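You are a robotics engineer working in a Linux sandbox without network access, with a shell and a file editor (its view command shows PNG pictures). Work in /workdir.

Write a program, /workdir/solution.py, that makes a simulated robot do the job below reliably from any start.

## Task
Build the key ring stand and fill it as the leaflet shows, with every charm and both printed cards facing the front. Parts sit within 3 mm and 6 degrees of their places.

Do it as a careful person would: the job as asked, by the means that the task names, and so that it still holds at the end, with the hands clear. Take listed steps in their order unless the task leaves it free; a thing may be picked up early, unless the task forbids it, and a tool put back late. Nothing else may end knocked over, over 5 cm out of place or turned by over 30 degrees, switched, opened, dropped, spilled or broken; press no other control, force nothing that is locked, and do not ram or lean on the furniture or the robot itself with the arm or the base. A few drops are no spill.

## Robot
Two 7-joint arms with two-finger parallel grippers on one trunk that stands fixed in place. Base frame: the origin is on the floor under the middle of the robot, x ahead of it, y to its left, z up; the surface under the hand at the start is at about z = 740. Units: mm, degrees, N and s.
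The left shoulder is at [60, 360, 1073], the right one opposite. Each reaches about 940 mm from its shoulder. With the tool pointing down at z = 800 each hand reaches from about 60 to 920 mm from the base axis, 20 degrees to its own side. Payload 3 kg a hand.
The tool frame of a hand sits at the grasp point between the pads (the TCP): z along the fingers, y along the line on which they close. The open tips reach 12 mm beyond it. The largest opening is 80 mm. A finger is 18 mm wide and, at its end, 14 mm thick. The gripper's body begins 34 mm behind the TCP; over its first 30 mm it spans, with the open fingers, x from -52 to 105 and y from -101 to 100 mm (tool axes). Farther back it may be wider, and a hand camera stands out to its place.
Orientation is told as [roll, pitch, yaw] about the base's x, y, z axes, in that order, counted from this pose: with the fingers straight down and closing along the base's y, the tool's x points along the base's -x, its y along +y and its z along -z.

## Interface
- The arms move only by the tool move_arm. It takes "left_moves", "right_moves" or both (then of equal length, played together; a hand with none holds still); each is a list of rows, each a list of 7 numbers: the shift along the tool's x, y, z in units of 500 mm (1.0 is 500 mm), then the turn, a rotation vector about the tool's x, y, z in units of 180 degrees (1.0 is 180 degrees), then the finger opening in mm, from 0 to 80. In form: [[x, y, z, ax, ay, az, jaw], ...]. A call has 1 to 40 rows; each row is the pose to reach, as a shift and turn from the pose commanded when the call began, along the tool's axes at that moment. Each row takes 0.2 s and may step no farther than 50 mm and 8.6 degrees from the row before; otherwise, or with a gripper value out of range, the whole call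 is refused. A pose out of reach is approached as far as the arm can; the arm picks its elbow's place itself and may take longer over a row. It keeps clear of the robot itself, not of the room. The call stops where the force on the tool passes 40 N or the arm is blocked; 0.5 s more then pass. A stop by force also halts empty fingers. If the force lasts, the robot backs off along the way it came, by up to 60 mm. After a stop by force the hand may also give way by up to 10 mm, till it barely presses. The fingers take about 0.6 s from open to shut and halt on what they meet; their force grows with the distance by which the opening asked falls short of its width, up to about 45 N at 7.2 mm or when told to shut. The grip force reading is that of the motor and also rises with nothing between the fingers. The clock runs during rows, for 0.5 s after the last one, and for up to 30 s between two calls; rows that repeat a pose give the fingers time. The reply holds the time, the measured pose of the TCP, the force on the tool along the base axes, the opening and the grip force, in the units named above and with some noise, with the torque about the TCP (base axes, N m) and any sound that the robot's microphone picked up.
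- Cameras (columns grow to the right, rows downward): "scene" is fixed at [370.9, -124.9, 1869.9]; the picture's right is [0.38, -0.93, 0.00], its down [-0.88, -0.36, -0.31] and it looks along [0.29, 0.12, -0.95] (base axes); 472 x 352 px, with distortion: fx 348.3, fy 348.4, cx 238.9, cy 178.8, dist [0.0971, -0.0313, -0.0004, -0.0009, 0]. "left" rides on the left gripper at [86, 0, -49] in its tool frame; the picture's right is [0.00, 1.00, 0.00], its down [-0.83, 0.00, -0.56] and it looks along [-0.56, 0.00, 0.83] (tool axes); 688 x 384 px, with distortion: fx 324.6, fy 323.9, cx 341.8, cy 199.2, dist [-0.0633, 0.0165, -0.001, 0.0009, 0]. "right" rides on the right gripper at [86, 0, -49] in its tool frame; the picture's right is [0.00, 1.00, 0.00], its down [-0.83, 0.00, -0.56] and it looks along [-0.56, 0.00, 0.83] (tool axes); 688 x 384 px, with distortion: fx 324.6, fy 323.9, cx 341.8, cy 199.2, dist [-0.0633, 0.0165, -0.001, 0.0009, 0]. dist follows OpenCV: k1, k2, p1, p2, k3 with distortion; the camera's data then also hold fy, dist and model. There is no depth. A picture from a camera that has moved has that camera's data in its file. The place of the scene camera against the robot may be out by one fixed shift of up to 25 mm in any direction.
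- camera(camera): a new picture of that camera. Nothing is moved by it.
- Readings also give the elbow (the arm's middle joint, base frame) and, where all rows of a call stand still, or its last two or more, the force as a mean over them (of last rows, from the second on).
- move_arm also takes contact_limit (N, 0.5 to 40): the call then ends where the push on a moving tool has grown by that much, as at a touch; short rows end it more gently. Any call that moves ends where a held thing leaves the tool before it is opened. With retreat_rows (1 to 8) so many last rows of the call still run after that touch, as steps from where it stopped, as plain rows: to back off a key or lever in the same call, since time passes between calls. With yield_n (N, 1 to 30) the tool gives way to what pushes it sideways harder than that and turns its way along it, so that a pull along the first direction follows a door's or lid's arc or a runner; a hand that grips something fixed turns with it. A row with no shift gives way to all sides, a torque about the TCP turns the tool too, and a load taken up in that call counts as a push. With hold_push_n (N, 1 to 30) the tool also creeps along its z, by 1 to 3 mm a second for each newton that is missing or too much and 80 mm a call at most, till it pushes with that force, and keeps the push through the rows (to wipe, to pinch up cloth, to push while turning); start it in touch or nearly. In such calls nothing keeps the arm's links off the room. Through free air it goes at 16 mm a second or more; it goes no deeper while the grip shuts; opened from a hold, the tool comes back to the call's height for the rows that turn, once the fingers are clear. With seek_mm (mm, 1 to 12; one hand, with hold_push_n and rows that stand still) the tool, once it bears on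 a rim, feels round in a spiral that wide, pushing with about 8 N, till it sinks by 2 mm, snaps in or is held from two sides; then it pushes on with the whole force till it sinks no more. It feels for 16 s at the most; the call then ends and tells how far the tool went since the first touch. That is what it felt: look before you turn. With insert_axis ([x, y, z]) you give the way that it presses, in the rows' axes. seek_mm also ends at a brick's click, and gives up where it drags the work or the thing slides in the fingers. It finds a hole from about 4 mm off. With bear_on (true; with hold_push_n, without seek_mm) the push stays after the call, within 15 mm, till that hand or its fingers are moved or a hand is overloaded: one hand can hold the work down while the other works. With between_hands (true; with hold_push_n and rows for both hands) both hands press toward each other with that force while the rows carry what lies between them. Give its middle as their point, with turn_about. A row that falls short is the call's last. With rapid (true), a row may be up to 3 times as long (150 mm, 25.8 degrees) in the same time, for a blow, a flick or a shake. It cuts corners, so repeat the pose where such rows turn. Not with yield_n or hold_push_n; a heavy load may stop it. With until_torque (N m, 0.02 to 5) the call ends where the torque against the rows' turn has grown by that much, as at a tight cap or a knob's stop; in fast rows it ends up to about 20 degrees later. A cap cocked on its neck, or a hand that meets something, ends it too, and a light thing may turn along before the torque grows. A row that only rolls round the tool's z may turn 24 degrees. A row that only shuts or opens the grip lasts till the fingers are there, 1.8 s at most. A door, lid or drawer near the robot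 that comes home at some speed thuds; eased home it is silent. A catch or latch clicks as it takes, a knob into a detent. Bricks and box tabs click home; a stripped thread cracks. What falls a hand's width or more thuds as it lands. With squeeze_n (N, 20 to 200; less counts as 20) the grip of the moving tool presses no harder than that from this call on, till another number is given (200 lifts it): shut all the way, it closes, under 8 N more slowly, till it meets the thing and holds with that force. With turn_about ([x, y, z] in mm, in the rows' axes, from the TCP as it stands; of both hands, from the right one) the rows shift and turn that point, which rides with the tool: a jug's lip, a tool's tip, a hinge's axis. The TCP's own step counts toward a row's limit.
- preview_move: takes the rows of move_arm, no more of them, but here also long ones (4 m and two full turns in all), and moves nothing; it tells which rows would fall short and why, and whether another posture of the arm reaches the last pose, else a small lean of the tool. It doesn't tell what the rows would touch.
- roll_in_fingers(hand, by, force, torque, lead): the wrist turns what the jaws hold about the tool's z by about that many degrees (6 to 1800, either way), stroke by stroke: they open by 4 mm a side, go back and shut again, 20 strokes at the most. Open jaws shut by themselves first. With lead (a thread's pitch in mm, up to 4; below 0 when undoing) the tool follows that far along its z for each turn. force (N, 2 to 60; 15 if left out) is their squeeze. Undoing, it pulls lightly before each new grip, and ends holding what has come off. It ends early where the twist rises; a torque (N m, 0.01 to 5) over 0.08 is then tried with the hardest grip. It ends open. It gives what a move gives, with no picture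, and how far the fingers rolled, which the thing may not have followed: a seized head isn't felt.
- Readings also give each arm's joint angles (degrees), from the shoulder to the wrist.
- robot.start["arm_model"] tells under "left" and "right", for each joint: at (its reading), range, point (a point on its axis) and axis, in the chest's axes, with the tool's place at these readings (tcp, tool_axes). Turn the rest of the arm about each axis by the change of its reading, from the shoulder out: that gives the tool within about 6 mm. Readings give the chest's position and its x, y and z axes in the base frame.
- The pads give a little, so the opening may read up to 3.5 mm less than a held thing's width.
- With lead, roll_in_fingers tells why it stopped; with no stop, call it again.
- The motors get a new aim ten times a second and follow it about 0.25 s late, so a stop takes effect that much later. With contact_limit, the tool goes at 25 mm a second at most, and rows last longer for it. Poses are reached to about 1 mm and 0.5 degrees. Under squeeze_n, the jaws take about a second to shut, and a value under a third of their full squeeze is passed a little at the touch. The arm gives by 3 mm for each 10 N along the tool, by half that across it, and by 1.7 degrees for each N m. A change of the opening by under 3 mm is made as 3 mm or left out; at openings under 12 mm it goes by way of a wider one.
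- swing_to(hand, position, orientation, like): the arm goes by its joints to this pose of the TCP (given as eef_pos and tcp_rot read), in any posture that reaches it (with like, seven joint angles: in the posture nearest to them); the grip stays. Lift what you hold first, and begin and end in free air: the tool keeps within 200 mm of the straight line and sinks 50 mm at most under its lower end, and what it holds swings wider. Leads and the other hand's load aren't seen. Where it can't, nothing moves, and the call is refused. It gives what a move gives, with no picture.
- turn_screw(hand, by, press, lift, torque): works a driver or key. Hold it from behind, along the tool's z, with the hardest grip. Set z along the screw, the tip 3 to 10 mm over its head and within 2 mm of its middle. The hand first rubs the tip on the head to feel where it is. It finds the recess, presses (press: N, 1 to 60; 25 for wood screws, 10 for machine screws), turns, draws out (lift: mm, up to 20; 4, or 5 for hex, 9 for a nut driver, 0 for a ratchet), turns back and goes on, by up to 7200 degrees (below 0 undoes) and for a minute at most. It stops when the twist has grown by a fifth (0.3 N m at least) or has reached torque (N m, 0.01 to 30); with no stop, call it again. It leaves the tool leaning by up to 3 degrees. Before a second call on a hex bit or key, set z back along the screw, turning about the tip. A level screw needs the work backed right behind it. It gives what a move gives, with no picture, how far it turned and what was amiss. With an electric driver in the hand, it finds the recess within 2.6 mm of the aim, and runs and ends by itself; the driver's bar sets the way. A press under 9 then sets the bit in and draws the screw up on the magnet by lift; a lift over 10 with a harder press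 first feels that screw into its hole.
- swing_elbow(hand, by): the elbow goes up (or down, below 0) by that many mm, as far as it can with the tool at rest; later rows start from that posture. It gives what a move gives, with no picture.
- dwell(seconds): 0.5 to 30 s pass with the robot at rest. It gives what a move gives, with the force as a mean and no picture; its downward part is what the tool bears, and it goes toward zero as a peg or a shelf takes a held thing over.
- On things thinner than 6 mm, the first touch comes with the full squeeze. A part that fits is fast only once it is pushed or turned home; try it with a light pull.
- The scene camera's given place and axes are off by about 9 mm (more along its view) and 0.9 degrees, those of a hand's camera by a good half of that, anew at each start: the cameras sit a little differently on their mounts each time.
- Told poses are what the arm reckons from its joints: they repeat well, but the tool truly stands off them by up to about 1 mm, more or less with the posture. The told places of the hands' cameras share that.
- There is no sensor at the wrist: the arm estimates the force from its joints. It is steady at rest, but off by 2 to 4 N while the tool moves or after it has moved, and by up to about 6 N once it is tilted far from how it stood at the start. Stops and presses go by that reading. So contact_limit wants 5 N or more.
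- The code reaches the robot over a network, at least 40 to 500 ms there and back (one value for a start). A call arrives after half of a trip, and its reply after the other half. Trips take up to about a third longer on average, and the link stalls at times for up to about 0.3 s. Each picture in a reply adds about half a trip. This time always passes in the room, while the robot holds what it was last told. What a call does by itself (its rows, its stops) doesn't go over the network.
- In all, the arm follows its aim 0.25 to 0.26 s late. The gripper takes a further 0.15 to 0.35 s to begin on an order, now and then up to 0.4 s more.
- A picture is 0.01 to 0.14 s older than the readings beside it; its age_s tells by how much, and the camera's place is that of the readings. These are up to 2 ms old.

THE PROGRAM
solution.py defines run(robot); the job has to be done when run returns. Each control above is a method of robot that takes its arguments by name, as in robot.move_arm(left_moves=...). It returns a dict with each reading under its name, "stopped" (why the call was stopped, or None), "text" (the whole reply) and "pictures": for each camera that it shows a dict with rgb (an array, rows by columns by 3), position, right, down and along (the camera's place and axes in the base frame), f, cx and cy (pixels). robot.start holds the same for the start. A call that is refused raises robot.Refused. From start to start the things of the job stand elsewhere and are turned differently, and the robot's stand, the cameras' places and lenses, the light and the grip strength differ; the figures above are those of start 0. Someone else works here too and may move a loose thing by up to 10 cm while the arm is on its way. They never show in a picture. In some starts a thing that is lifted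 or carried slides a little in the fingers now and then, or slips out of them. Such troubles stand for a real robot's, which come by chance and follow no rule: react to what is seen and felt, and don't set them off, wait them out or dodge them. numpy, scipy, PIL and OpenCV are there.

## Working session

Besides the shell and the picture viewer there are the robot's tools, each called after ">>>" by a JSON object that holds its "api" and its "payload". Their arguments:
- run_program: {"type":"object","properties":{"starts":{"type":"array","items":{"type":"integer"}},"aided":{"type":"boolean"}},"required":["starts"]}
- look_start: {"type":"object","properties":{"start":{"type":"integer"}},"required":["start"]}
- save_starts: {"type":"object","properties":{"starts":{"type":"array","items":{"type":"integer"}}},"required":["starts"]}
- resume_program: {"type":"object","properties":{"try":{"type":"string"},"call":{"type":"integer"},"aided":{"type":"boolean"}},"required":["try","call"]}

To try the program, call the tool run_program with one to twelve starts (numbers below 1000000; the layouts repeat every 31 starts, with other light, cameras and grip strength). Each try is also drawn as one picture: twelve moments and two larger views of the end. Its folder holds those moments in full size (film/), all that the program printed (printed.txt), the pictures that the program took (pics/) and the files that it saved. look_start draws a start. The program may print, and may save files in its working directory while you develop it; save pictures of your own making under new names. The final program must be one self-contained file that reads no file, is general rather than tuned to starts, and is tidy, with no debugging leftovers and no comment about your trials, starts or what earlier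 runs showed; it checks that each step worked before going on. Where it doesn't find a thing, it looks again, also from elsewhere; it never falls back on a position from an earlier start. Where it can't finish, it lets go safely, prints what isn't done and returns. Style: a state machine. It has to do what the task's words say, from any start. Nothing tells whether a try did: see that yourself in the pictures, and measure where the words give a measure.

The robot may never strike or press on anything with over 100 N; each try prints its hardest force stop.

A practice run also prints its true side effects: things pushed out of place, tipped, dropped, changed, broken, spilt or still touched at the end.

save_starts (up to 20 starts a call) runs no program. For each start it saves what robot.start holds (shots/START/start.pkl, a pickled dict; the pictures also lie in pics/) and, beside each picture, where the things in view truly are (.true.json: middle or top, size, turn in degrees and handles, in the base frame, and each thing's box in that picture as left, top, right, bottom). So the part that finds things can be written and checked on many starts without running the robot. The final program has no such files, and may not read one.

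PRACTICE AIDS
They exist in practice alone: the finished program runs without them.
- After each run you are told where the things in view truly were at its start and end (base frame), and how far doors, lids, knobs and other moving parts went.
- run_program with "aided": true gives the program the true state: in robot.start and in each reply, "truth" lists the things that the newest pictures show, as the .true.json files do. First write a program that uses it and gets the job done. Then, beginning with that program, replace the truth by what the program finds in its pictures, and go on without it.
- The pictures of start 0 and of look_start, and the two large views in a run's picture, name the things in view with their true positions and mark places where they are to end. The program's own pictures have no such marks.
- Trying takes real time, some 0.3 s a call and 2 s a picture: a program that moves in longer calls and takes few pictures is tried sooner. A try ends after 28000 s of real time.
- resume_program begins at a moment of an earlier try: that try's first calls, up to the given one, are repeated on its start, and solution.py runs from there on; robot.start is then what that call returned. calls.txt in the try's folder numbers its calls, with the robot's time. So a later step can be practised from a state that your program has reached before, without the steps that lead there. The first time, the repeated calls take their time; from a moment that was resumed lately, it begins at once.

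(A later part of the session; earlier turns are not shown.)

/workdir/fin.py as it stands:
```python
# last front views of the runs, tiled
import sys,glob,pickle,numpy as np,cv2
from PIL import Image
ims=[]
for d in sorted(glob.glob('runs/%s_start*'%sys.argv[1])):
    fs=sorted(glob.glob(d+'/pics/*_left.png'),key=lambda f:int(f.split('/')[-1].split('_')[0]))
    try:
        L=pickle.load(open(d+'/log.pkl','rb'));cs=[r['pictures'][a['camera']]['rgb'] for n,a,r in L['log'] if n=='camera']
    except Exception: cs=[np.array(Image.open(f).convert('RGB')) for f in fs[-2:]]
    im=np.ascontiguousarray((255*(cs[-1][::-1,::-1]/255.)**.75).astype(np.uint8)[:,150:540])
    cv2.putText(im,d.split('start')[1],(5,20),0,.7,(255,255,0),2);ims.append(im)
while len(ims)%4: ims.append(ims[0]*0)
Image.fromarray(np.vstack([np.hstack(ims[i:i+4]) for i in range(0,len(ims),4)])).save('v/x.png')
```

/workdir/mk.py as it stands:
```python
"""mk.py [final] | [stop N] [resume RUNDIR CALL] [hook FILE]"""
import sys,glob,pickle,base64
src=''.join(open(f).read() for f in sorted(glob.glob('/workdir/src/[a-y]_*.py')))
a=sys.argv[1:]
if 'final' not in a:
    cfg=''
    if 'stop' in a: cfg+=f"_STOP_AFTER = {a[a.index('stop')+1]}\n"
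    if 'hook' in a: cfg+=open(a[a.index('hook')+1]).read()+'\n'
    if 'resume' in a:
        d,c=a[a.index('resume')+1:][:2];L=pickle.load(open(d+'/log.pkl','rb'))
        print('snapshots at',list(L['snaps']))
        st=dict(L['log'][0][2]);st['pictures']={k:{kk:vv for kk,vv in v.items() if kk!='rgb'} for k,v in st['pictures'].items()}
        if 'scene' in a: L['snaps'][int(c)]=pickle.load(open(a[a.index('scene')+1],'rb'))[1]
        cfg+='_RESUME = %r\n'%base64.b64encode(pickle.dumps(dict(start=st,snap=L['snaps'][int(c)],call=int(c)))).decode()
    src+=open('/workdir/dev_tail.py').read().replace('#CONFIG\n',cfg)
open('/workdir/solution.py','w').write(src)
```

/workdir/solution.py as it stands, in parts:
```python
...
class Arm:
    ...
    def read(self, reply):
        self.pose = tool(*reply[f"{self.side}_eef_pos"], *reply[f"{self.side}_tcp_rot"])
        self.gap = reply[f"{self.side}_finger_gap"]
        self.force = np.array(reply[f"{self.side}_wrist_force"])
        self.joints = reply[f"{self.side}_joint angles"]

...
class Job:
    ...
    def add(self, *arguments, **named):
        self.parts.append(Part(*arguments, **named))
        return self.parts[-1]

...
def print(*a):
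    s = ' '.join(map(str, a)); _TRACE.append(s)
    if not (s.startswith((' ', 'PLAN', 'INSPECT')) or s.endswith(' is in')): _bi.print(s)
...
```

View /workdir/v/x.png

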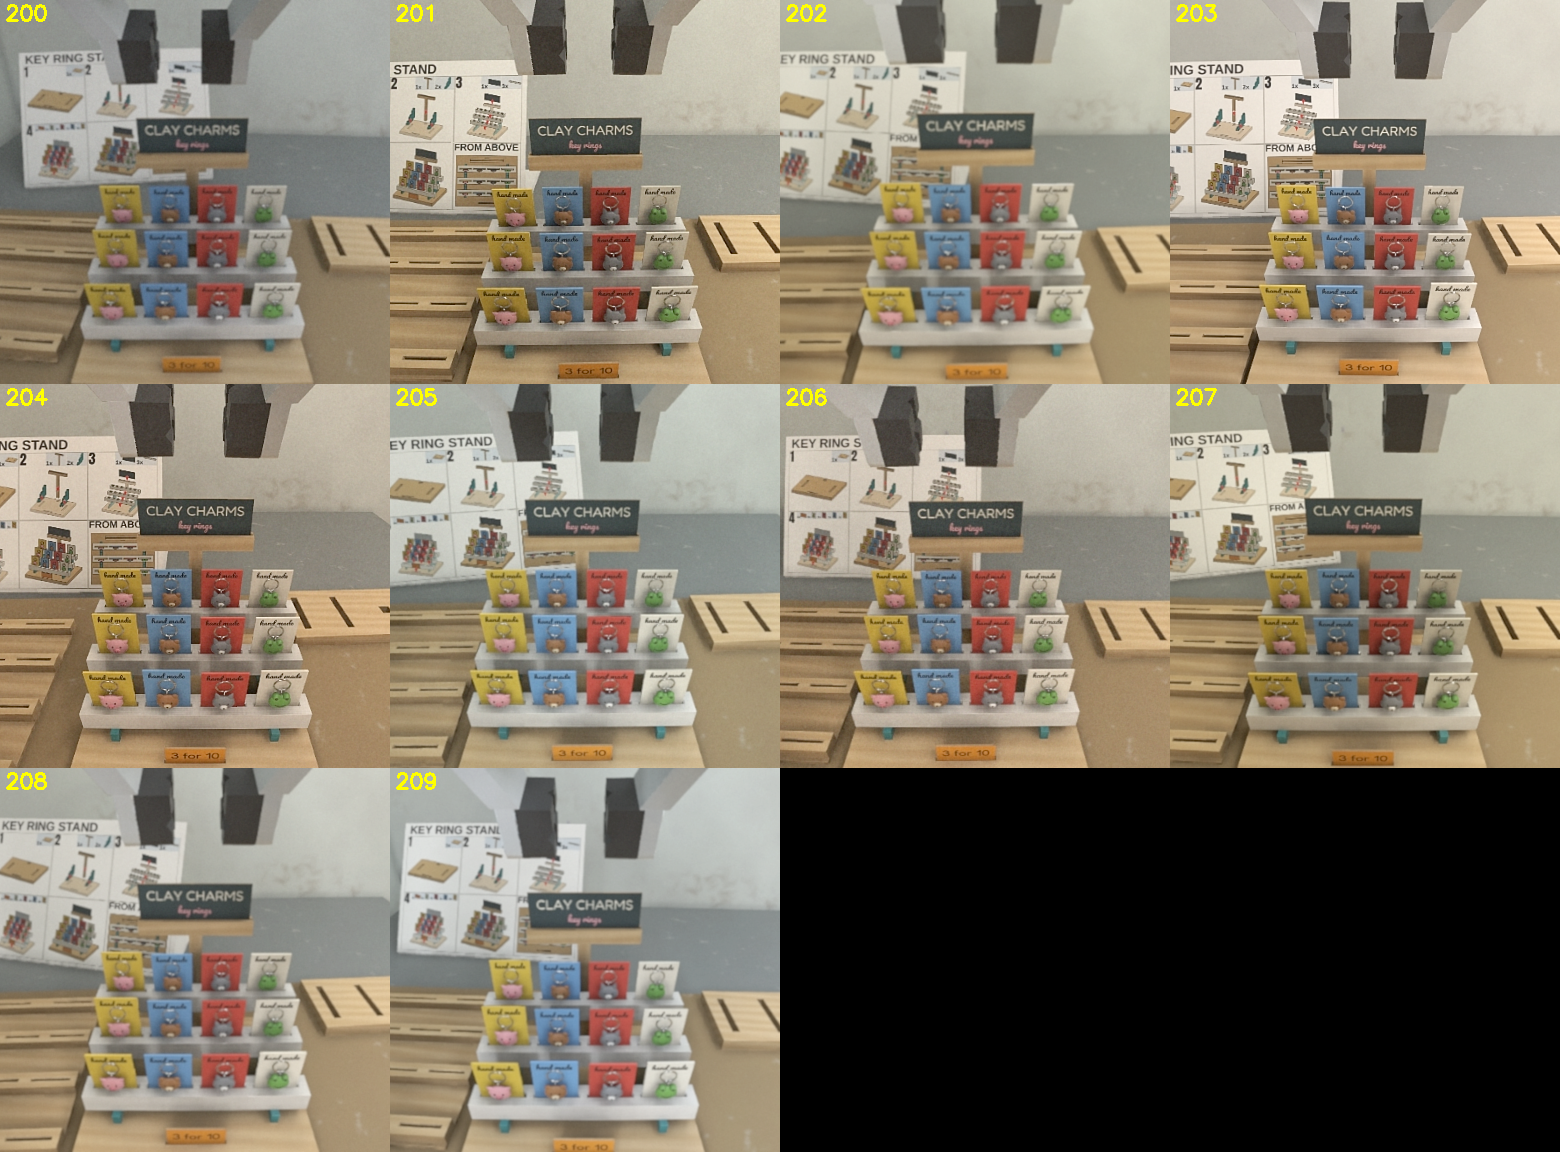

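>>> {"api": "run_program", "payload": {"starts": [210,211,212,213,214,215,216,217,218,219,220,221]}}

```text
start 210: the program ran to its end; ended at 871 s after 499 calls; force stops 0; side effects: none; picture: runs/048_start210/film.png
truly, at the start (base frame, mm): key ring stand base middle [735.0, 20.0, 759.0], turned -90.0 degrees; stepped side middle [795.0, -180.0, 802.0], turned -90.0 degrees; stepped side middle [795.0, -250.0, 802.0], turned -90.0 degrees; slotted rail middle [572.0, -275.0, 761.0], turned -90.0 degrees; slotted rail middle [629.0, -275.0, 761.0], turned -90.0 degrees; slotted rail middle [686.0, -275.0, 761.0], turned -90.0 degrees; carded pig key ring middle [659.0, 288.0, 791.0], turned -90.0 degrees; carded pig key ring middle [584.0, 352.0, 791.0], turned -90.0 degrees; carded pig key ring middle [734.0, 416.0, 791.0], turned -90.0 degrees; carded bear key ring middle [584.0, 224.0, 791.0], turned -90.0 degrees; carded bear key ring middle [734.0, 288.0, 791.0], turned -90.0 degrees; carded bear key ring middle [659.0, 416.0, 791.0], turned -90.0 degrees; carded cat key ring middle [584.0, 416.0, 791.0], turned -90.0 degrees; carded cat key ring middle [659.0, 224.0, 791.0], turned -90.0 degrees; carded cat key ring middle [734.0, 352.0, 791.0], turned -90.0 degrees; carded frog key ring middle [659.0, 352.0, 791.0], turned -90.0 degrees
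truly, at the end (base frame, mm): key ring stand base middle [665.0, 1.0, 759.0], turned -92.0 degrees; stepped side middle [663.0, -84.0, 802.0], turned -92.0 degrees; stepped side middle [668.0, 86.0, 802.0], turned -92.0 degrees; slotted rail middle [618.0, 2.0, 795.0], turned -92.0 degrees; slotted rail middle [666.0, 0.0, 823.0], turned -92.0 degrees; slotted rail middle [714.0, -1.0, 851.0], turned -92.0 degrees; carded pig key ring middle [712.0, 85.0, 885.0], turned -92.0 degrees; carded pig key ring middle [614.0, 88.0, 829.0], turned -92.0 degrees; carded pig key ring middle [662.0, 85.0, 857.0], turned -92.0 degrees; carded bear key ring middle [612.0, 31.0, 829.0], turned -92.0 degrees; carded bear key ring middle [708.0, 28.0, 885.0], turned -92.0 degrees; carded bear key ring middle [660.0, 28.0, 857.0], turned -92.0 degrees; carded cat key ring middle [610.0, -26.0, 829.0], turned -92.0 degrees; carded cat key ring middle [658.0, -29.0, 857.0], turned -92.0 degrees; carded cat key ring middle [706.0, -29.0, 885.0], turned -92.0 degrees; carded frog key ring middle [704.0, -86.0, 885.0], turned -92.0 degrees
the stand is built and filled
END 870.8

start 211: the program ran to its end; ended at 864 s after 536 calls; force stops 0; side effects: none; picture: runs/048_start211/film.png
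truly, at the start (base frame, mm): key ring stand base middle [729.0, -55.0, 759.0], turned 87.0 degrees; stepped side middle [845.0, -230.0, 802.0], turned -90.0 degrees; stepped side middle [845.0, -300.0, 802.0], turned -90.0 degrees; slotted rail middle [622.0, -325.0, 761.0], turned -90.0 degrees; slotted rail middle [679.0, -325.0, 761.0], turned -90.0 degrees; slotted rail middle [736.0, -325.0, 761.0], turned -90.0 degrees; carded pig key ring middle [709.0, 238.0, 791.0], turned -90.0 degrees; carded pig key ring middle [634.0, 302.0, 791.0], turned -90.0 degrees; carded pig key ring middle [784.0, 366.0, 791.0], turned -90.0 degrees; carded bear key ring middle [634.0, 174.0, 791.0], turned -90.0 degrees; carded bear key ring middle [784.0, 238.0, 791.0], turned -90.0 degrees; carded bear key ring middle [709.0, 366.0, 791.0], turned -90.0 degrees; carded cat key ring middle [634.0, 366.0, 791.0], turned -90.0 degrees; carded cat key ring middle [709.0, 174.0, 791.0], turned -90.0 degrees; carded cat key ring middle [784.0, 302.0, 791.0], turned -90.0 degrees; carded frog key ring middle [709.0, 302.0, 791.0], turned -90.0 degrees
truly, at the end (base frame, mm): key ring stand base middle [690.0, -7.0, 759.0], turned -88.0 degrees; stepped side middle [687.0, 78.0, 802.0], turned -88.0 degrees; stepped side middle [694.0, -92.0, 802.0], turned -88.0 degrees; slotted rail middle [643.0, -8.0, 795.0], turned -88.0 degrees; slotted rail middle [739.0, -5.0, 851.0], turned -88.0 degrees; slotted rail middle [691.0, -7.0, 823.0], turned -88.0 degrees; carded pig key ring middle [731.0, 81.0, 885.0], turned -88.0 degrees; carded pig key ring middle [634.0, 78.0, 829.0], turned -88.0 degrees; carded pig key ring middle [682.0, 78.0, 857.0], turned -88.0 degrees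; carded bear key ring middle [636.0, 20.0, 829.0], turned -88.0 degrees; carded bear key ring middle [731.0, 23.0, 885.0], turned -88.0 degrees; carded bear key ring middle [683.0, 21.0, 857.0], turned -88.0 degrees; carded cat key ring middle [637.0, -37.0, 829.0], turned -88.0 degrees; carded cat key ring middle [685.0, -36.0, 857.0], turned -88.0 degrees; carded cat key ring middle [733.0, -33.0, 885.0], turned -88.0 degrees; carded frog key ring middle [735.0, -91.0, 885.0], turned -88.0 degrees
the stand is built and filled
END 863.5

start 212: the program ran to its end; ended at 1028 s after 576 calls; force stops 0; side effects: none; picture: runs/048_start212/film.png
truly, at the start (base frame, mm): key ring stand base middle [685.0, -22.0, 759.0], turned 106.0 degrees; stepped side middle [795.0, -230.0, 802.0], turned -90.0 degrees; stepped side middle [795.0, -300.0, 802.0], turned -90.0 degrees; slotted rail middle [572.0, -325.0, 761.0], turned -90.0 degrees; slotted rail middle [617.0, -343.0, 761.0], turned 91.0 degrees; slotted rail middle [690.0, -366.0, 761.0], turned -90.0 degrees; carded pig key ring middle [659.0, 238.0, 791.0], turned -90.0 degrees; carded pig key ring middle [584.0, 302.0, 791.0], turned -90.0 degrees; carded pig key ring middle [734.0, 366.0, 791.0], turned -90.0 degrees; carded bear key ring middle [584.0, 174.0, 791.0], turned -90.0 degrees; carded bear key ring middle [734.0, 238.0, 791.0], turned -90.0 degrees; carded bear key ring middle [659.0, 366.0, 791.0], turned -90.0 degrees; carded cat key ring middle [584.0, 366.0, 791.0], turned -90.0 degrees; carded cat key ring middle [659.0, 174.0, 791.0], turned -90.0 degrees; carded cat key ring middle [734.0, 302.0, 791.0], turned -90.0 degrees; carded frog key ring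 middle [659.0, 302.0, 791.0], turned -90.0 degrees
truly, at the end (base frame, mm): key ring stand base middle [655.0, -5.0, 759.0], turned -86.0 degrees; stepped side middle [660.0, -90.0, 802.0], turned -86.0 degrees; stepped side middle [649.0, 80.0, 802.0], turned -86.0 degrees; slotted rail middle [702.0, -2.0, 851.0], turned -86.0 degrees; slotted rail middle [655.0, -5.0, 823.0], turned 94.0 degrees; slotted rail middle [607.0, -8.0, 795.0], turned 94.0 degrees; carded pig key ring middle [690.0, 83.0, 885.0], turned -86.0 degrees; carded pig key ring middle [595.0, 77.0, 829.0], turned -86.0 degrees; carded pig key ring middle [642.0, 80.0, 857.0], turned -86.0 degrees; carded bear key ring middle [598.0, 20.0, 829.0], turned -86.0 degrees; carded bear key ring middle [694.0, 26.0, 885.0], turned -86.0 degrees; carded bear key ring middle [646.0, 22.0, 857.0], turned -86.0 degrees; carded cat key ring middle [603.0, -36.0, 829.0], turned -86.0 degrees; carded cat key ring middle [697.0, -31.0, 885.0], turned -86.0 degrees; carded cat key ring middle [650.0, -35.0, 857.0], turned -86.0 degrees; carded frog key ring middle [701.0, -87.0, 885.0], turned -86.0 degrees
set_in: stopped in row 4 (right hand): the held thing left the tool; the commanded pose is now the measured one
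FOUND rail fallen [ 690. -365.  761.] x [-1.   -0.01  0.01] z [0.01 0.   1.  ]
set_in: the white key ring in row 2 does not go in
the stand is built and filled
END 1028.0

start 213: the program ran to its end; ended at 893 s after 514 calls; force stops 0; side effects: none; picture: runs/048_start213/film.png
truly, at the start (base frame, mm): key ring stand base middle [735.0, -30.0, 759.0], turned -90.0 degrees; stepped side middle [795.0, -230.0, 802.0], turned -90.0 degrees; stepped side middle [795.0, -300.0, 802.0], turned -90.0 degrees; slotted rail middle [577.0, -282.0, 761.0], turned -84.0 degrees; slotted rail middle [629.0, -325.0, 761.0], turned -90.0 degrees; slotted rail middle [686.0, -325.0, 761.0], turned -90.0 degrees; carded pig key ring middle [659.0, 238.0, 791.0], turned -90.0 degrees; carded pig key ring middle [584.0, 302.0, 791.0], turned -90.0 degrees; carded pig key ring middle [734.0, 366.0, 791.0], turned -90.0 degrees; carded bear key ring middle [584.0, 174.0, 791.0], turned -90.0 degrees; carded bear key ring middle [734.0, 238.0, 791.0], turned -90.0 degrees; carded bear key ring middle [659.0, 366.0, 791.0], turned -90.0 degrees; carded cat key ring middle [584.0, 366.0, 791.0], turned -90.0 degrees; carded cat key ring middle [659.0, 174.0, 791.0], turned -90.0 degrees; carded cat key ring middle [734.0, 302.0, 791.0], turned -90.0 degrees; carded frog key ring middle [659.0, 302.0, 791.0], turned -90.0 degrees
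truly, at the end (base frame, mm): key ring stand base middle [666.0, -6.0, 759.0], turned -92.0 degrees; stepped side middle [663.0, -92.0, 802.0], turned -92.0 degrees; stepped side middle [669.0, 78.0, 802.0], turned -92.0 degrees; slotted rail middle [619.0, -5.0, 795.0], turned 88.0 degrees; slotted rail middle [714.0, -8.0, 851.0], turned -92.0 degrees; slotted rail middle [666.0, -7.0, 823.0], turned -92.0 degrees; carded pig key ring middle [711.0, 77.0, 885.0], turned -92.0 degrees; carded pig key ring middle [615.0, 82.0, 829.0], turned -92.0 degrees; carded pig key ring middle [663.0, 78.0, 857.0], turned -92.0 degrees; carded bear key ring middle [613.0, 25.0, 829.0], turned -92.0 degrees; carded bear key ring middle [710.0, 21.0, 885.0], turned -92.0 degrees; carded bear key ring middle [661.0, 22.0, 857.0], turned -92.0 degrees; carded cat key ring middle [611.0, -33.0, 829.0], turned -92.0 degrees; carded cat key ring middle [658.0, -34.0, 857.0], turned -92.0 degrees; carded cat key ring middle [707.0, -36.0, 885.0], turned -92.0 degrees; carded frog key ring middle [705.0, -93.0, 885.0], turned -92.0 degrees
set_in: stopped in row 4 (right hand): the held thing left the tool; the commanded pose is now the measured one
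FOUND rail fallen [ 707. -269.  761.] x [-1.    0.03  0.  ] z [0. 0. 1.]
the stand is built and filled
END 892.5

start 214: the program ran to its end; ended at 908 s after 521 calls; force stops 0; side effects: none; picture: runs/048_start214/film.png
truly, at the start (base frame, mm): key ring stand base middle [735.0, -25.0, 759.0], turned -90.0 degrees; stepped side middle [794.0, -225.0, 802.0], turned -90.0 degrees; stepped side middle [794.0, -295.0, 802.0], turned -90.0 degrees; slotted rail middle [571.0, -320.0, 761.0], turned -90.0 degrees; slotted rail middle [628.0, -320.0, 761.0], turned -90.0 degrees; slotted rail middle [685.0, -320.0, 761.0], turned -90.0 degrees; carded pig key ring middle [660.0, 243.0, 791.0], turned -90.0 degrees; carded pig key ring middle [585.0, 307.0, 791.0], turned -90.0 degrees; carded pig key ring middle [735.0, 371.0, 791.0], turned -90.0 degrees; carded bear key ring middle [584.0, 179.0, 791.0], turned -90.0 degrees; carded bear key ring middle [735.0, 243.0, 791.0], turned -90.0 degrees; carded bear key ring middle [660.0, 371.0, 791.0], turned -90.0 degrees; carded cat key ring middle [585.0, 371.0, 791.0], turned -90.0 degrees; carded cat key ring middle [659.0, 179.0, 791.0], turned -90.0 degrees; carded cat key ring middle [735.0, 307.0, 791.0], turned -90.0 degrees; carded frog key ring middle [660.0, 307.0, 791.0], turned -90.0 degrees
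truly, at the end (base frame, mm): key ring stand base middle [665.0, 0.0, 759.0], turned -92.0 degrees; stepped side middle [662.0, -85.0, 802.0], turned -92.0 degrees; stepped side middle [668.0, 85.0, 802.0], turned -92.0 degrees; slotted rail middle [617.0, 2.0, 795.0], turned 88.0 degrees; slotted rail middle [665.0, 0.0, 823.0], turned -92.0 degrees; slotted rail middle [714.0, -2.0, 851.0], turned -92.0 degrees; carded pig key ring middle [711.0, 83.0, 885.0], turned -92.0 degrees; carded pig key ring middle [614.0, 88.0, 829.0], turned -92.0 degrees; carded pig key ring middle [663.0, 85.0, 857.0], turned -92.0 degrees; carded bear key ring middle [611.0, 31.0, 829.0], turned -92.0 degrees; carded bear key ring middle [708.0, 26.0, 885.0], turned -92.0 degrees; carded bear key ring middle [659.0, 28.0, 857.0], turned -92.0 degrees; carded cat key ring middle [610.0, -26.0, 829.0], turned -92.0 degrees; carded cat key ring middle [657.0, -27.0, 857.0], turned -92.0 degrees; carded cat key ring middle [706.0, -30.0, 885.0], turned -92.0 degrees; carded frog key ring middle [705.0, -87.0, 885.0], turned -92.0 degrees
set_in: stopped in row 4 (left hand): the held thing left the tool; the commanded pose is now the measured one
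FOUND sign seated [816. 324. 785.] x [ 1. -0. -0.] z [0. 0. 1.]
set_in: the white key ring in row 2 does not go in
the stand is built and filled
END 907.6

start 215: the program ran to its end; ended at 769 s after 487 calls; force stops 0; side effects: none; picture: runs/048_start215/film.png
truly, at the start (base frame, mm): key ring stand base middle [735.0, -30.0, 759.0], turned -90.0 degrees; stepped side middle [795.0, -230.0, 802.0], turned -90.0 degrees; stepped side middle [795.0, -300.0, 802.0], turned -90.0 degrees; slotted rail middle [570.0, -253.0, 761.0], turned 97.0 degrees; slotted rail middle [629.0, -325.0, 761.0], turned -90.0 degrees; slotted rail middle [686.0, -325.0, 761.0], turned -90.0 degrees; carded pig key ring middle [659.0, 238.0, 791.0], turned -90.0 degrees; carded pig key ring middle [584.0, 302.0, 791.0], turned -90.0 degrees; carded pig key ring middle [734.0, 366.0, 791.0], turned -90.0 degrees; carded bear key ring middle [584.0, 174.0, 791.0], turned -90.0 degrees; carded bear key ring middle [734.0, 238.0, 791.0], turned -90.0 degrees; carded bear key ring middle [659.0, 366.0, 791.0], turned -90.0 degrees; carded cat key ring middle [584.0, 366.0, 791.0], turned -90.0 degrees; carded cat key ring middle [659.0, 174.0, 791.0], turned -90.0 degrees; carded cat key ring middle [734.0, 302.0, 791.0], turned -90.0 degrees; carded frog key ring middle [659.0, 302.0, 791.0], turned -90.0 degrees
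truly, at the end (base frame, mm): key ring stand base middle [666.0, 4.0, 759.0], turned -92.0 degrees; stepped side middle [663.0, -82.0, 802.0], turned -92.0 degrees; stepped side middle [669.0, 88.0, 802.0], turned -92.0 degrees; slotted rail middle [618.0, 4.0, 795.0], turned 88.0 degrees; slotted rail middle [666.0, 3.0, 823.0], turned -92.0 degrees; slotted rail middle [714.0, 1.0, 851.0], turned -92.0 degrees; carded pig key ring middle [712.0, 87.0, 885.0], turned -92.0 degrees; carded pig key ring middle [614.0, 90.0, 829.0], turned -92.0 degrees; carded pig key ring middle [664.0, 88.0, 857.0], turned -92.0 degrees; carded bear key ring middle [613.0, 33.0, 829.0], turned -92.0 degrees; carded bear key ring middle [710.0, 30.0, 885.0], turned -92.0 degrees; carded bear key ring middle [660.0, 31.0, 857.0], turned -92.0 degrees; carded cat key ring middle [610.0, -23.0, 829.0], turned -92.0 degrees; carded cat key ring middle [658.0, -25.0, 857.0], turned -92.0 degrees; carded cat key ring middle [706.0, -27.0, 885.0], turned -92.0 degrees; carded frog key ring middle [704.0, -84.0, 885.0], turned -92.0 degrees
the stand is built and filled
END 769.2

start 216: the program ran to its end; ended at 1064 s after 587 calls; force stops 0; side effects: none; picture: runs/048_start216/film.png
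truly, at the start (base frame, mm): key ring stand base middle [735.0, -30.0, 759.0], turned -90.0 degrees; stepped side middle [795.0, -230.0, 802.0], turned -90.0 degrees; stepped side middle [795.0, -300.0, 802.0], turned -90.0 degrees; slotted rail middle [564.0, -306.0, 761.0], turned -100.0 degrees; slotted rail middle [629.0, -325.0, 761.0], turned -90.0 degrees; slotted rail middle [686.0, -325.0, 761.0], turned -90.0 degrees; carded pig key ring middle [659.0, 238.0, 791.0], turned -90.0 degrees; carded pig key ring middle [584.0, 302.0, 791.0], turned -90.0 degrees; carded pig key ring middle [734.0, 366.0, 791.0], turned -90.0 degrees; carded bear key ring middle [584.0, 174.0, 791.0], turned -90.0 degrees; carded bear key ring middle [734.0, 238.0, 791.0], turned -90.0 degrees; carded bear key ring middle [659.0, 366.0, 791.0], turned -90.0 degrees; carded cat key ring middle [584.0, 366.0, 791.0], turned -90.0 degrees; carded cat key ring middle [659.0, 174.0, 791.0], turned -90.0 degrees; carded cat key ring middle [734.0, 302.0, 791.0], turned -90.0 degrees; carded frog key ring middle [659.0, 302.0, 791.0], turned -90.0 degrees
truly, at the end (base frame, mm): key ring stand base middle [668.0, -7.0, 759.0], turned -93.0 degrees; stepped side middle [664.0, -92.0, 802.0], turned -93.0 degrees; stepped side middle [672.0, 78.0, 802.0], turned -93.0 degrees; slotted rail middle [619.0, -5.0, 795.0], turned -93.0 degrees; slotted rail middle [668.0, -8.0, 823.0], turned -92.0 degrees; slotted rail middle [715.0, -10.0, 851.0], turned -93.0 degrees; carded pig key ring middle [713.0, 75.0, 885.0], turned -93.0 degrees; carded pig key ring middle [618.0, 80.0, 829.0], turned -93.0 degrees; carded pig key ring middle [665.0, 78.0, 857.0], turned -92.0 degrees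; carded bear key ring middle [614.0, 23.0, 829.0], turned -93.0 degrees; carded bear key ring middle [711.0, 19.0, 885.0], turned -93.0 degrees; carded bear key ring middle [663.0, 22.0, 857.0], turned -92.0 degrees; carded cat key ring middle [611.0, -33.0, 829.0], turned -93.0 degrees; carded cat key ring middle [660.0, -35.0, 857.0], turned -92.0 degrees; carded cat key ring middle [707.0, -39.0, 885.0], turned -93.0 degrees; carded frog key ring middle [704.0, -95.0, 885.0], turned -93.0 degrees
set_in: the blue key ring in row 1 does not go in
set_in: stopped in row 6 (left hand): the held thing left the tool; the commanded pose is now the measured one
FOUND blue fallen [661. 381. 799.] x [1.   0.01 0.08] z [-0.07  0.53  0.85]
the stand is built and filled
END 1063.8

start 217: the program ran to its end; ended at 1082 s after 584 calls; force stops 0; side effects: none; picture: runs/048_start217/film.png
truly, at the start (base frame, mm): key ring stand base middle [711.0, -22.0, 759.0], turned 81.0 degrees; stepped side middle [795.0, -230.0, 802.0], turned -90.0 degrees; stepped side middle [795.0, -300.0, 802.0], turned -90.0 degrees; slotted rail middle [533.0, -331.0, 757.0], turned 90.0 degrees; slotted rail middle [629.0, -325.0, 761.0], turned -90.0 degrees; slotted rail middle [686.0, -325.0, 761.0], turned -90.0 degrees; carded pig key ring middle [659.0, 238.0, 791.0], turned -90.0 degrees; carded pig key ring middle [584.0, 302.0, 791.0], turned -90.0 degrees; carded pig key ring middle [734.0, 366.0, 791.0], turned -90.0 degrees; carded bear key ring middle [584.0, 174.0, 791.0], turned -90.0 degrees; carded bear key ring middle [734.0, 238.0, 791.0], turned -90.0 degrees; carded bear key ring middle [659.0, 366.0, 791.0], turned -90.0 degrees;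 carded cat key ring middle [584.0, 366.0, 791.0], turned -90.0 degrees; carded cat key ring middle [659.0, 174.0, 791.0], turned -90.0 degrees; carded cat key ring middle [734.0, 302.0, 791.0], turned -90.0 degrees; carded frog key ring middle [659.0, 302.0, 791.0], turned -90.0 degrees
truly, at the end (base frame, mm): key ring stand base middle [654.0, -6.0, 759.0], turned -94.0 degrees; stepped side middle [659.0, 79.0, 802.0], turned -94.0 degrees; stepped side middle [648.0, -91.0, 802.0], turned -94.0 degrees; slotted rail middle [702.0, -9.0, 851.0], turned 86.0 degrees; slotted rail middle [606.0, -3.0, 795.0], turned -94.0 degrees; slotted rail middle [654.0, -6.0, 823.0], turned -94.0 degrees; carded pig key ring middle [701.0, 76.0, 885.0], turned -94.0 degrees; carded pig key ring middle [604.0, 82.0, 829.0], turned -94.0 degrees; carded pig key ring middle [653.0, 80.0, 857.0], turned -94.0 degrees; carded bear key ring middle [602.0, 26.0, 829.0], turned -94.0 degrees; carded bear key ring middle [697.0, 20.0, 885.0], turned -94.0 degrees; carded bear key ring middle [649.0, 22.0, 857.0], turned -94.0 degrees; carded cat key ring middle [597.0, -32.0, 829.0], turned -94.0 degrees; carded cat key ring middle [645.0, -33.0, 857.0], turned -94.0 degrees; carded cat key ring middle [694.0, -38.0, 885.0], turned -94.0 degrees; carded frog key ring middle [690.0, -94.0, 885.0], turned -94.0 degrees
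the stand is built and filled
END 1082.3

start 218: the program ran to its end; ended at 848 s after 524 calls; force stops 0; side effects: none; picture: runs/048_start218/film.png
truly, at the start (base frame, mm): key ring stand base middle [735.0, -30.0, 759.0], turned -90.0 degrees; stepped side middle [795.0, -230.0, 802.0], turned -90.0 degrees; stepped side middle [795.0, -300.0, 802.0], turned -90.0 degrees; slotted rail middle [540.0, -67.0, 760.0], turned 80.0 degrees; slotted rail middle [629.0, -325.0, 761.0], turned -90.0 degrees; slotted rail middle [686.0, -325.0, 761.0], turned -90.0 degrees; carded pig key ring middle [659.0, 238.0, 791.0], turned -90.0 degrees; carded pig key ring middle [584.0, 302.0, 791.0], turned -90.0 degrees; carded pig key ring middle [734.0, 366.0, 791.0], turned -90.0 degrees; carded bear key ring middle [584.0, 174.0, 791.0], turned -90.0 degrees; carded bear key ring middle [734.0, 238.0, 791.0], turned -90.0 degrees; carded bear key ring middle [659.0, 366.0, 791.0], turned -90.0 degrees; carded cat key ring middle [584.0, 366.0, 791.0], turned -90.0 degrees; carded cat key ring middle [659.0, 174.0, 791.0], turned -90.0 degrees; carded cat key ring middle [734.0, 302.0, 791.0], turned -90.0 degrees; carded frog key ring middle [659.0, 302.0, 791.0], turned -90.0 degrees
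truly, at the end (base frame, mm): key ring stand base middle [705.0, -8.0, 759.0], turned -92.0 degrees; stepped side middle [702.0, -93.0, 802.0], turned -92.0 degrees; stepped side middle [708.0, 77.0, 802.0], turned -92.0 degrees; slotted rail middle [656.0, -6.0, 795.0], turned 88.0 degrees; slotted rail middle [704.0, -8.0, 823.0], turned -92.0 degrees; slotted rail middle [753.0, -9.0, 851.0], turned -92.0 degrees; carded pig key ring middle [750.0, 76.0, 885.0], turned -92.0 degrees; carded pig key ring middle [653.0, 79.0, 829.0], turned -92.0 degrees; carded pig key ring middle [703.0, 78.0, 857.0], turned -92.0 degrees; carded bear key ring middle [651.0, 22.0, 829.0], turned -92.0 degrees; carded bear key ring middle [748.0, 19.0, 885.0], turned -92.0 degrees; carded bear key ring middle [700.0, 21.0, 857.0], turned -92.0 degrees; carded cat key ring middle [649.0, -34.0, 829.0], turned -92.0 degrees; carded cat key ring middle [697.0, -35.0, 857.0], turned -92.0 degrees; carded cat key ring middle [745.0, -38.0, 885.0], turned -92.0 degrees; carded frog key ring middle [743.0, -94.0, 885.0], turned -92.0 degrees
the stand is built and filled
END 847.9

start 219: the program ran to its end; ended at 780 s after 510 calls; force stops 0; side effects: none; picture: runs/048_start219/film.png
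truly, at the start (base frame, mm): key ring stand base middle [735.0, -30.0, 759.0], turned -90.0 degrees; stepped side middle [795.0, -230.0, 802.0], turned -90.0 degrees; stepped side middle [795.0, -300.0, 802.0], turned -90.0 degrees; slotted rail middle [558.0, -229.0, 761.0], turned -85.0 degrees; slotted rail middle [629.0, -325.0, 761.0], turned -90.0 degrees; slotted rail middle [686.0, -325.0, 761.0], turned -90.0 degrees; carded pig key ring middle [659.0, 238.0, 791.0], turned -90.0 degrees; carded pig key ring middle [584.0, 302.0, 791.0], turned -90.0 degrees; carded pig key ring middle [734.0, 366.0, 791.0], turned -90.0 degrees; carded bear key ring middle [584.0, 174.0, 791.0], turned -90.0 degrees; carded bear key ring middle [734.0, 238.0, 791.0], turned -90.0 degrees; carded bear key ring middle [659.0, 366.0, 791.0], turned -90.0 degrees; carded cat key ring middle [584.0, 366.0, 791.0], turned -90.0 degrees; carded cat key ring middle [659.0, 174.0, 791.0], turned -90.0 degrees; carded cat key ring middle [734.0, 302.0, 791.0], turned -90.0 degrees; carded frog key ring middle [659.0, 302.0, 791.0], turned -90.0 degrees
truly, at the end (base frame, mm): key ring stand base middle [690.0, -5.0, 759.0], turned -92.0 degrees; stepped side middle [687.0, -90.0, 802.0], turned -92.0 degrees; stepped side middle [692.0, 80.0, 802.0], turned -92.0 degrees; slotted rail middle [642.0, -3.0, 795.0], turned -92.0 degrees; slotted rail middle [690.0, -6.0, 823.0], turned -92.0 degrees; slotted rail middle [738.0, -7.0, 851.0], turned -92.0 degrees; carded pig key ring middle [734.0, 78.0, 885.0], turned -92.0 degrees; carded pig key ring middle [638.0, 83.0, 829.0], turned -92.0 degrees; carded pig key ring middle [686.0, 80.0, 857.0], turned -92.0 degrees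; carded bear key ring middle [636.0, 26.0, 829.0], turned -92.0 degrees; carded bear key ring middle [733.0, 22.0, 885.0], turned -92.0 degrees; carded bear key ring middle [684.0, 23.0, 857.0], turned -92.0 degrees; carded cat key ring middle [634.0, -31.0, 829.0], turned -92.0 degrees; carded cat key ring middle [682.0, -34.0, 857.0], turned -92.0 degrees; carded cat key ring middle [730.0, -35.0, 885.0], turned -92.0 degrees; carded frog key ring middle [729.0, -92.0, 885.0], turned -92.0 degrees
the stand is built and filled
END 780.4

start 220: the program ran to its end; ended at 957 s after 594 calls; force stops 0; side effects: none; picture: runs/048_start220/film.png
truly, at the start (base frame, mm): key ring stand base middle [713.0, -72.0, 759.0], turned -7.0 degrees; stepped side middle [845.0, -280.0, 802.0], turned -90.0 degrees; stepped side middle [845.0, -350.0, 802.0], turned -90.0 degrees; slotted rail middle [626.0, -328.0, 761.0], turned -90.0 degrees; slotted rail middle [679.0, -375.0, 761.0], turned -90.0 degrees; slotted rail middle [736.0, -375.0, 761.0], turned -90.0 degrees; carded pig key ring middle [709.0, 188.0, 791.0], turned -90.0 degrees; carded pig key ring middle [634.0, 252.0, 791.0], turned -90.0 degrees; carded pig key ring middle [784.0, 316.0, 791.0], turned -90.0 degrees; carded bear key ring middle [634.0, 124.0, 791.0], turned -90.0 degrees; carded bear key ring middle [784.0, 188.0, 791.0], turned -90.0 degrees; carded bear key ring middle [709.0, 316.0, 791.0], turned -90.0 degrees; carded cat key ring middle [634.0, 316.0, 791.0], turned -90.0 degrees; carded cat key ring middle [709.0, 124.0, 791.0], turned -90.0 degrees; carded cat key ring middle [784.0, 252.0, 791.0], turned -90.0 degrees; carded frog key ring middle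 [709.0, 252.0, 791.0], turned -90.0 degrees
truly, at the end (base frame, mm): key ring stand base middle [675.0, -51.0, 759.0], turned -92.0 degrees; stepped side middle [673.0, -136.0, 802.0], turned -91.0 degrees; stepped side middle [677.0, 34.0, 802.0], turned -92.0 degrees; slotted rail middle [675.0, -51.0, 823.0], turned 89.0 degrees; slotted rail middle [723.0, -52.0, 851.0], turned -92.0 degrees; slotted rail middle [627.0, -50.0, 795.0], turned -92.0 degrees; carded pig key ring middle [721.0, 33.0, 885.0], turned -91.0 degrees; carded pig key ring middle [625.0, 36.0, 829.0], turned -92.0 degrees; carded pig key ring middle [670.0, 35.0, 857.0], turned -91.0 degrees; carded bear key ring middle [621.0, -21.0, 829.0], turned -92.0 degrees; carded bear key ring middle [718.0, -24.0, 885.0], turned -92.0 degrees; carded bear key ring middle [669.0, -22.0, 857.0], turned -91.0 degrees; carded cat key ring middle [620.0, -77.0, 829.0], turned -92.0 degrees; carded cat key ring middle [668.0, -79.0, 857.0], turned -91.0 degrees; carded cat key ring middle [716.0, -81.0, 885.0], turned -92.0 degrees; carded frog key ring middle [715.0, -138.0, 885.0], turned -92.0 degrees
set_in: stopped in row 1 (right hand): the held thing left the tool; the commanded pose is now the measured one
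FOUND rail fallen [ 736. -375.  761.] x [ 1.   -0.01  0.02] z [-0.02 -0.    1.  ]
set_in: stopped in row 4 (left hand): the held thing left the tool; the commanded pose is now the measured one
FOUND blue seated [605. 124. 791.] x [ 1.   -0.02  0.06] z [-0.06  0.    1.  ]
the stand is built and filled
END 956.9

start 221: the program ran to its end; ended at 765 s after 495 calls; force stops 0; side effects: none; picture: runs/048_start221/film.png
truly, at the start (base frame, mm): key ring stand base middle [646.0, -52.0, 759.0], turned 179.0 degrees; stepped side middle [795.0, -230.0, 802.0], turned -90.0 degrees; stepped side middle [795.0, -300.0, 802.0], turned -90.0 degrees; slotted rail middle [572.0, -325.0, 761.0], turned -90.0 degrees; slotted rail middle [629.0, -325.0, 761.0], turned -90.0 degrees; slotted rail middle [686.0, -325.0, 761.0], turned -90.0 degrees; carded pig key ring middle [659.0, 238.0, 791.0], turned -90.0 degrees; carded pig key ring middle [584.0, 302.0, 791.0], turned -90.0 degrees; carded pig key ring middle [734.0, 366.0, 791.0], turned -90.0 degrees; carded bear key ring middle [584.0, 174.0, 791.0], turned -90.0 degrees; carded bear key ring middle [734.0, 238.0, 791.0], turned -90.0 degrees; carded bear key ring middle [659.0, 366.0, 791.0], turned -90.0 degrees; carded cat key ring middle [584.0, 366.0, 791.0], turned -90.0 degrees; carded cat key ring middle [659.0, 174.0, 791.0], turned -90.0 degrees; carded cat key ring middle [734.0, 302.0, 791.0], turned -90.0 degrees; carded frog key ring middle [659.0, 302.0, 791.0], turned -90.0 degrees
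truly, at the end (base frame, mm): key ring stand base middle [664.0, -7.0, 759.0], turned -92.0 degrees; stepped side middle [662.0, -92.0, 802.0], turned -92.0 degrees; stepped side middle [667.0, 78.0, 802.0], turned -92.0 degrees; slotted rail middle [617.0, -6.0, 795.0], turned -92.0 degrees; slotted rail middle [664.0, -7.0, 823.0], turned -92.0 degrees; slotted rail middle [712.0, -8.0, 851.0], turned -92.0 degrees; carded pig key ring middle [708.0, 77.0, 885.0], turned -92.0 degrees; carded pig key ring middle [613.0, 80.0, 829.0], turned -92.0 degrees; carded pig key ring middle [660.0, 78.0, 857.0], turned -92.0 degrees; carded bear key ring middle [612.0, 24.0, 829.0], turned -92.0 degrees; carded bear key ring middle [708.0, 20.0, 885.0], turned -92.0 degrees; carded bear key ring middle [658.0, 21.0, 857.0], turned -92.0 degrees; carded cat key ring middle [609.0, -34.0, 829.0], turned -92.0 degrees; carded cat key ring middle [657.0, -36.0, 857.0], turned -92.0 degrees; carded cat key ring middle [705.0, -37.0, 885.0], turned -92.0 degrees; carded frog key ring middle [703.0, -94.0, 885.0], turned -92.0 degrees
the stand is built and filled
END 764.6
```

```bash
cd /workdir && python fin.py 048; python mk.py final && wc -l solution.py && awk 'length>120' solution.py | wc -l && awk 'length>126{print FILENAME": "FNR": "length}' src/*.py; python -m pyflakes solution.py 2>&1 | head; python - <<'E'
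import ast,re,collections
src=open('/workdir/solution.py').read();t=ast.parse(src)
names=collections.Counter(re.findall(r'[A-Za-z_][A-Za-z_0-9]*',src))
defs=set()
for n in ast.walk(t):
    if isinstance(n,(ast.FunctionDef,ast.ClassDef)): defs.add(n.name)
    if isinstance(n,ast.Name) and isinstance(n.ctx,ast.Store): defs.add(n.id)
    if isinstance(n,ast.Attribute) and isinstance(n.ctx,ast.Store): defs.add(n.attr)
    if isinstance(n,ast.alias): defs.add(n.asname or n.name)
print([d for d in defs if names[d]<2])
# unused locals / args
for f in ast.walk(t):
    if isinstance(f,ast.FunctionDef):
        st={n.id for n in ast.walk(f) if isinstance(n,ast.Name) and isinstance(n.ctx,ast.Store)}|{a.arg for a in f.args.args}
        ld={n.id for n in ast.walk(f) if isinstance(n,ast.Name) and isinstance(n.ctx,ast.Load)}
        u=st-ld-{'_','self'}
        if u: print(f.name,u)
E
grep -n -i "open(\|pickle\|truth\|start [0-9]\|trial\|debug\|layout" solution.py; python mk.py
```

```text
2254 solution.py
26
src/c_vision.py: 177: 129
src/e_stray.py: 10: 128
src/g_plans.py: 151: 127
src/g_plans.py: 347: 130
src/g_plans.py: 403: 128
python3.13: No module named pyflakes
[]
light_wood {'blue'}
white {'green'}
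1671:        def trials():
1677:        for guess, enough in trials():
```

View /workdir/v/x.png

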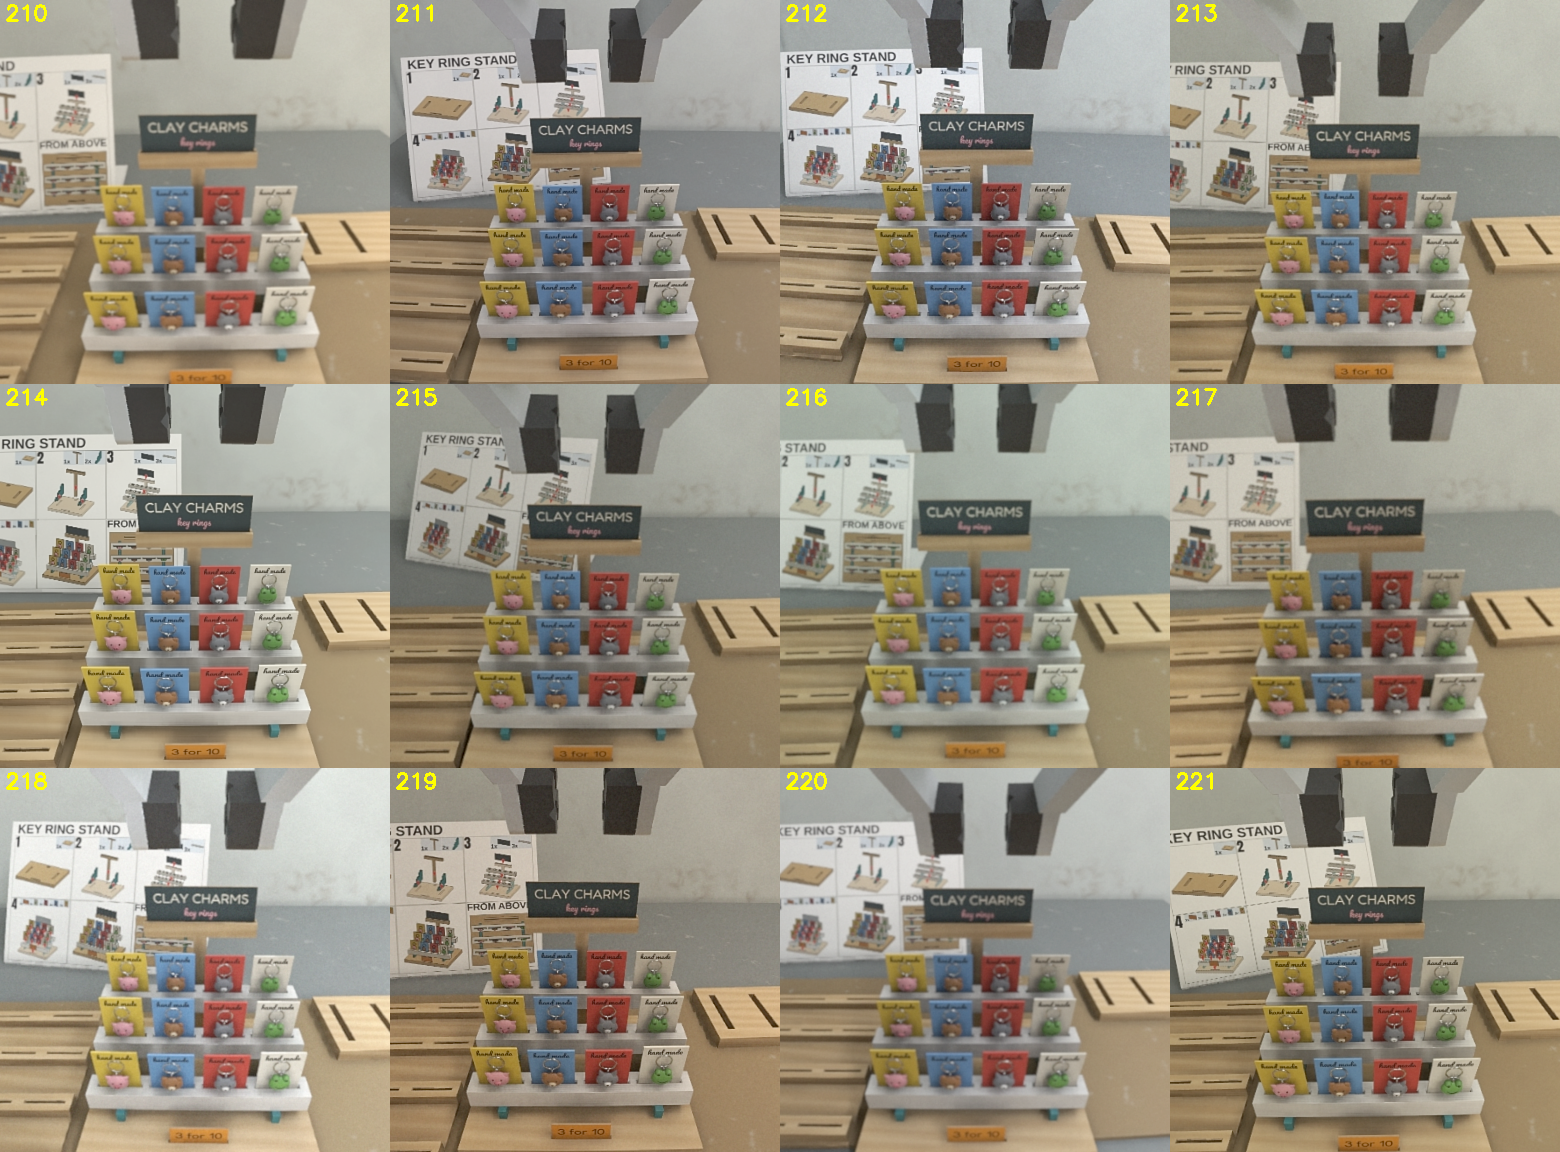

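```bash
cd /workdir && cp -r src src_bak_048 && awk 'length>120{print FILENAME":"FNR":"$0}' src/*.py | sed 's/^src\///'; grep -n -A3 "^def light_wood\|^def white" src/d_search.py
```

```text
c_vision.py:177:    hits = np.concatenate([Edges(picture, part, picture.occluders(parts)).hits(play) for picture in pictures for part in wanted])
d_search.py:51:    probes = [np.c_[points - 3 * outward, np.ones(len(points))], np.c_[points + beside * outward, -np.ones(len(points))]]
d_search.py:64:    probes = [grid_probes(1, xs, ys, [8]), grid_probes(1, xs[xs > -20], ys, [34]), grid_probes(2, xs[xs > 28], ys, [62]),
e_stray.py:10:        self.known, self.shown = np.vstack([edges.points for edges in known]), np.concatenate([edges.hits() for edges in known])
e_stray.py:103:    return [pose(*shape.middle) @ pose(roll=roll, yaw=yaw) @ pose(*-shape.middle) for roll in (0, 180) for yaw in (0, 180)]
e_stray.py:144:        points, along = (vectors[some] @ np.swapaxes(guesses[:, :3, :3], 1, 2) for vectors in (shape.points, shape.along))
e_stray.py:146:        scores = sum(trace.evidence(points, along).mean(1) for trace in traces) - 9 * (points[..., 2].min(1) < region[0, 2])
f_arms.py:74:            result = least_squares(misfit, np.clip(start, low + 1, high - 1), bounds=(low, high), max_nfev=40, ftol=1e-3)
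g_plans.py:10:PUSH_LEANS = [(0, 0), (12, 0), (24, 0), (36, 0), (-20, 0), *itertools.product((0, 24), (-10, -20, 10))]    # ahead and aside
g_plans.py:58:    rails = [Seat(f"rail {row + 1}", "rail", pose(x, 0, top + 24), floor, depth=9) for row, (x, top) in enumerate(STEPS)]
g_plans.py:59:    sign, price = Seat("sign", "sign", pose(z=176), uprights[2]), Seat("price card", "price card", pose(-88), floor, drop=6)
g_plans.py:67:    return [*uprights, *chained(uprights, [*rails, sign, price]), *sorted(rings, key=lambda seat: seat.host is not rails[0])]
g_plans.py:100:            clear = np.min([room(itself, [backed_off(place, by) for place, _ in found], width + 3) for by in (0, 20)], 0)
g_plans.py:139:    Handling(POST, 16, (30,), [(tool(0, -25, 168, pitch=lean, yaw=90), abs(lean) / 10) for lean in (0, -10, -20, -30, 10)],
g_plans.py:151:             knob_grips=[Grip(pose(-15, 0, 15, roll=angle) @ pose(z=aside, pitch=90), 22, 2 + abs(angle) / 90 + abs(aside) / 4)
g_plans.py:228:    return Solids([(part.pose, part.shape.bulk) for part in parts if not any(part.rides_on(other) for other in without)])
g_plans.py:254:            clearance = min(*room(solids(plan.part), opened, plan.opening), *room(solids(plan.part), shut, plan.grip.width))
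g_plans.py:282:    """The options for a card that lies too flat: its edge is pinched at a slant, and it swings into line as that rises."""
g_plans.py:347:        hand, fingers = pose(yaw=angle) @ pose(roll=slant * np.sign(angle or 1), pitch=-lean) @ tool(yaw=yaw), hand_boxes(gap)[:6]
g_plans.py:359:                effort = cost + 20 / straddle + max(floor - low, 0) / 4 + 12 / (high - floor) + np.hypot(lean, 2 * slant) / 15
g_plans.py:403:    wrists, middle = [backed_off(plan.hold, WRIST_BEHIND)[:3, 3] for plan in (left, right)], (left.hold + right.hold)[:3, 3] / 2
j_job.py:171:                if part.carrier is None and not part.fallen and (part.shape in (BASE, RAIL) or len(self.family(part)) > 1)]
j_job.py:329:            yield best(transfers(self.arms, [part for part in tidy[seat] if part.root is not self.base], halfway([seat])))
j_job.py:545:        self.travel(arm, arm.within_reach(levelled(self.base) @ tool(-170, 0, max(230, height - DECK_Z + 130), pitch=-25)))
j_job.py:606:            if part.shape.coincide(place, part.pose, 4) and (part.shape not in CARDS or angle_between(place, part.pose) < 30):
j_job.py:633:            if root.shape in PATTERNS and not root.fallen and 0 < support(pictures, parts, [root], 1.0, 400) < WELL_SEEN:
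15:def light_wood(red, green, blue):
16-    return local_contrast(red + green, 6, 0.15)
17-
18-
19:def white(red, green, blue):
20-    return np.maximum(local_contrast(blue, 30, 0.6), 0) * ramp(blue / red, 0.62, 0.75)
21-
22-
```

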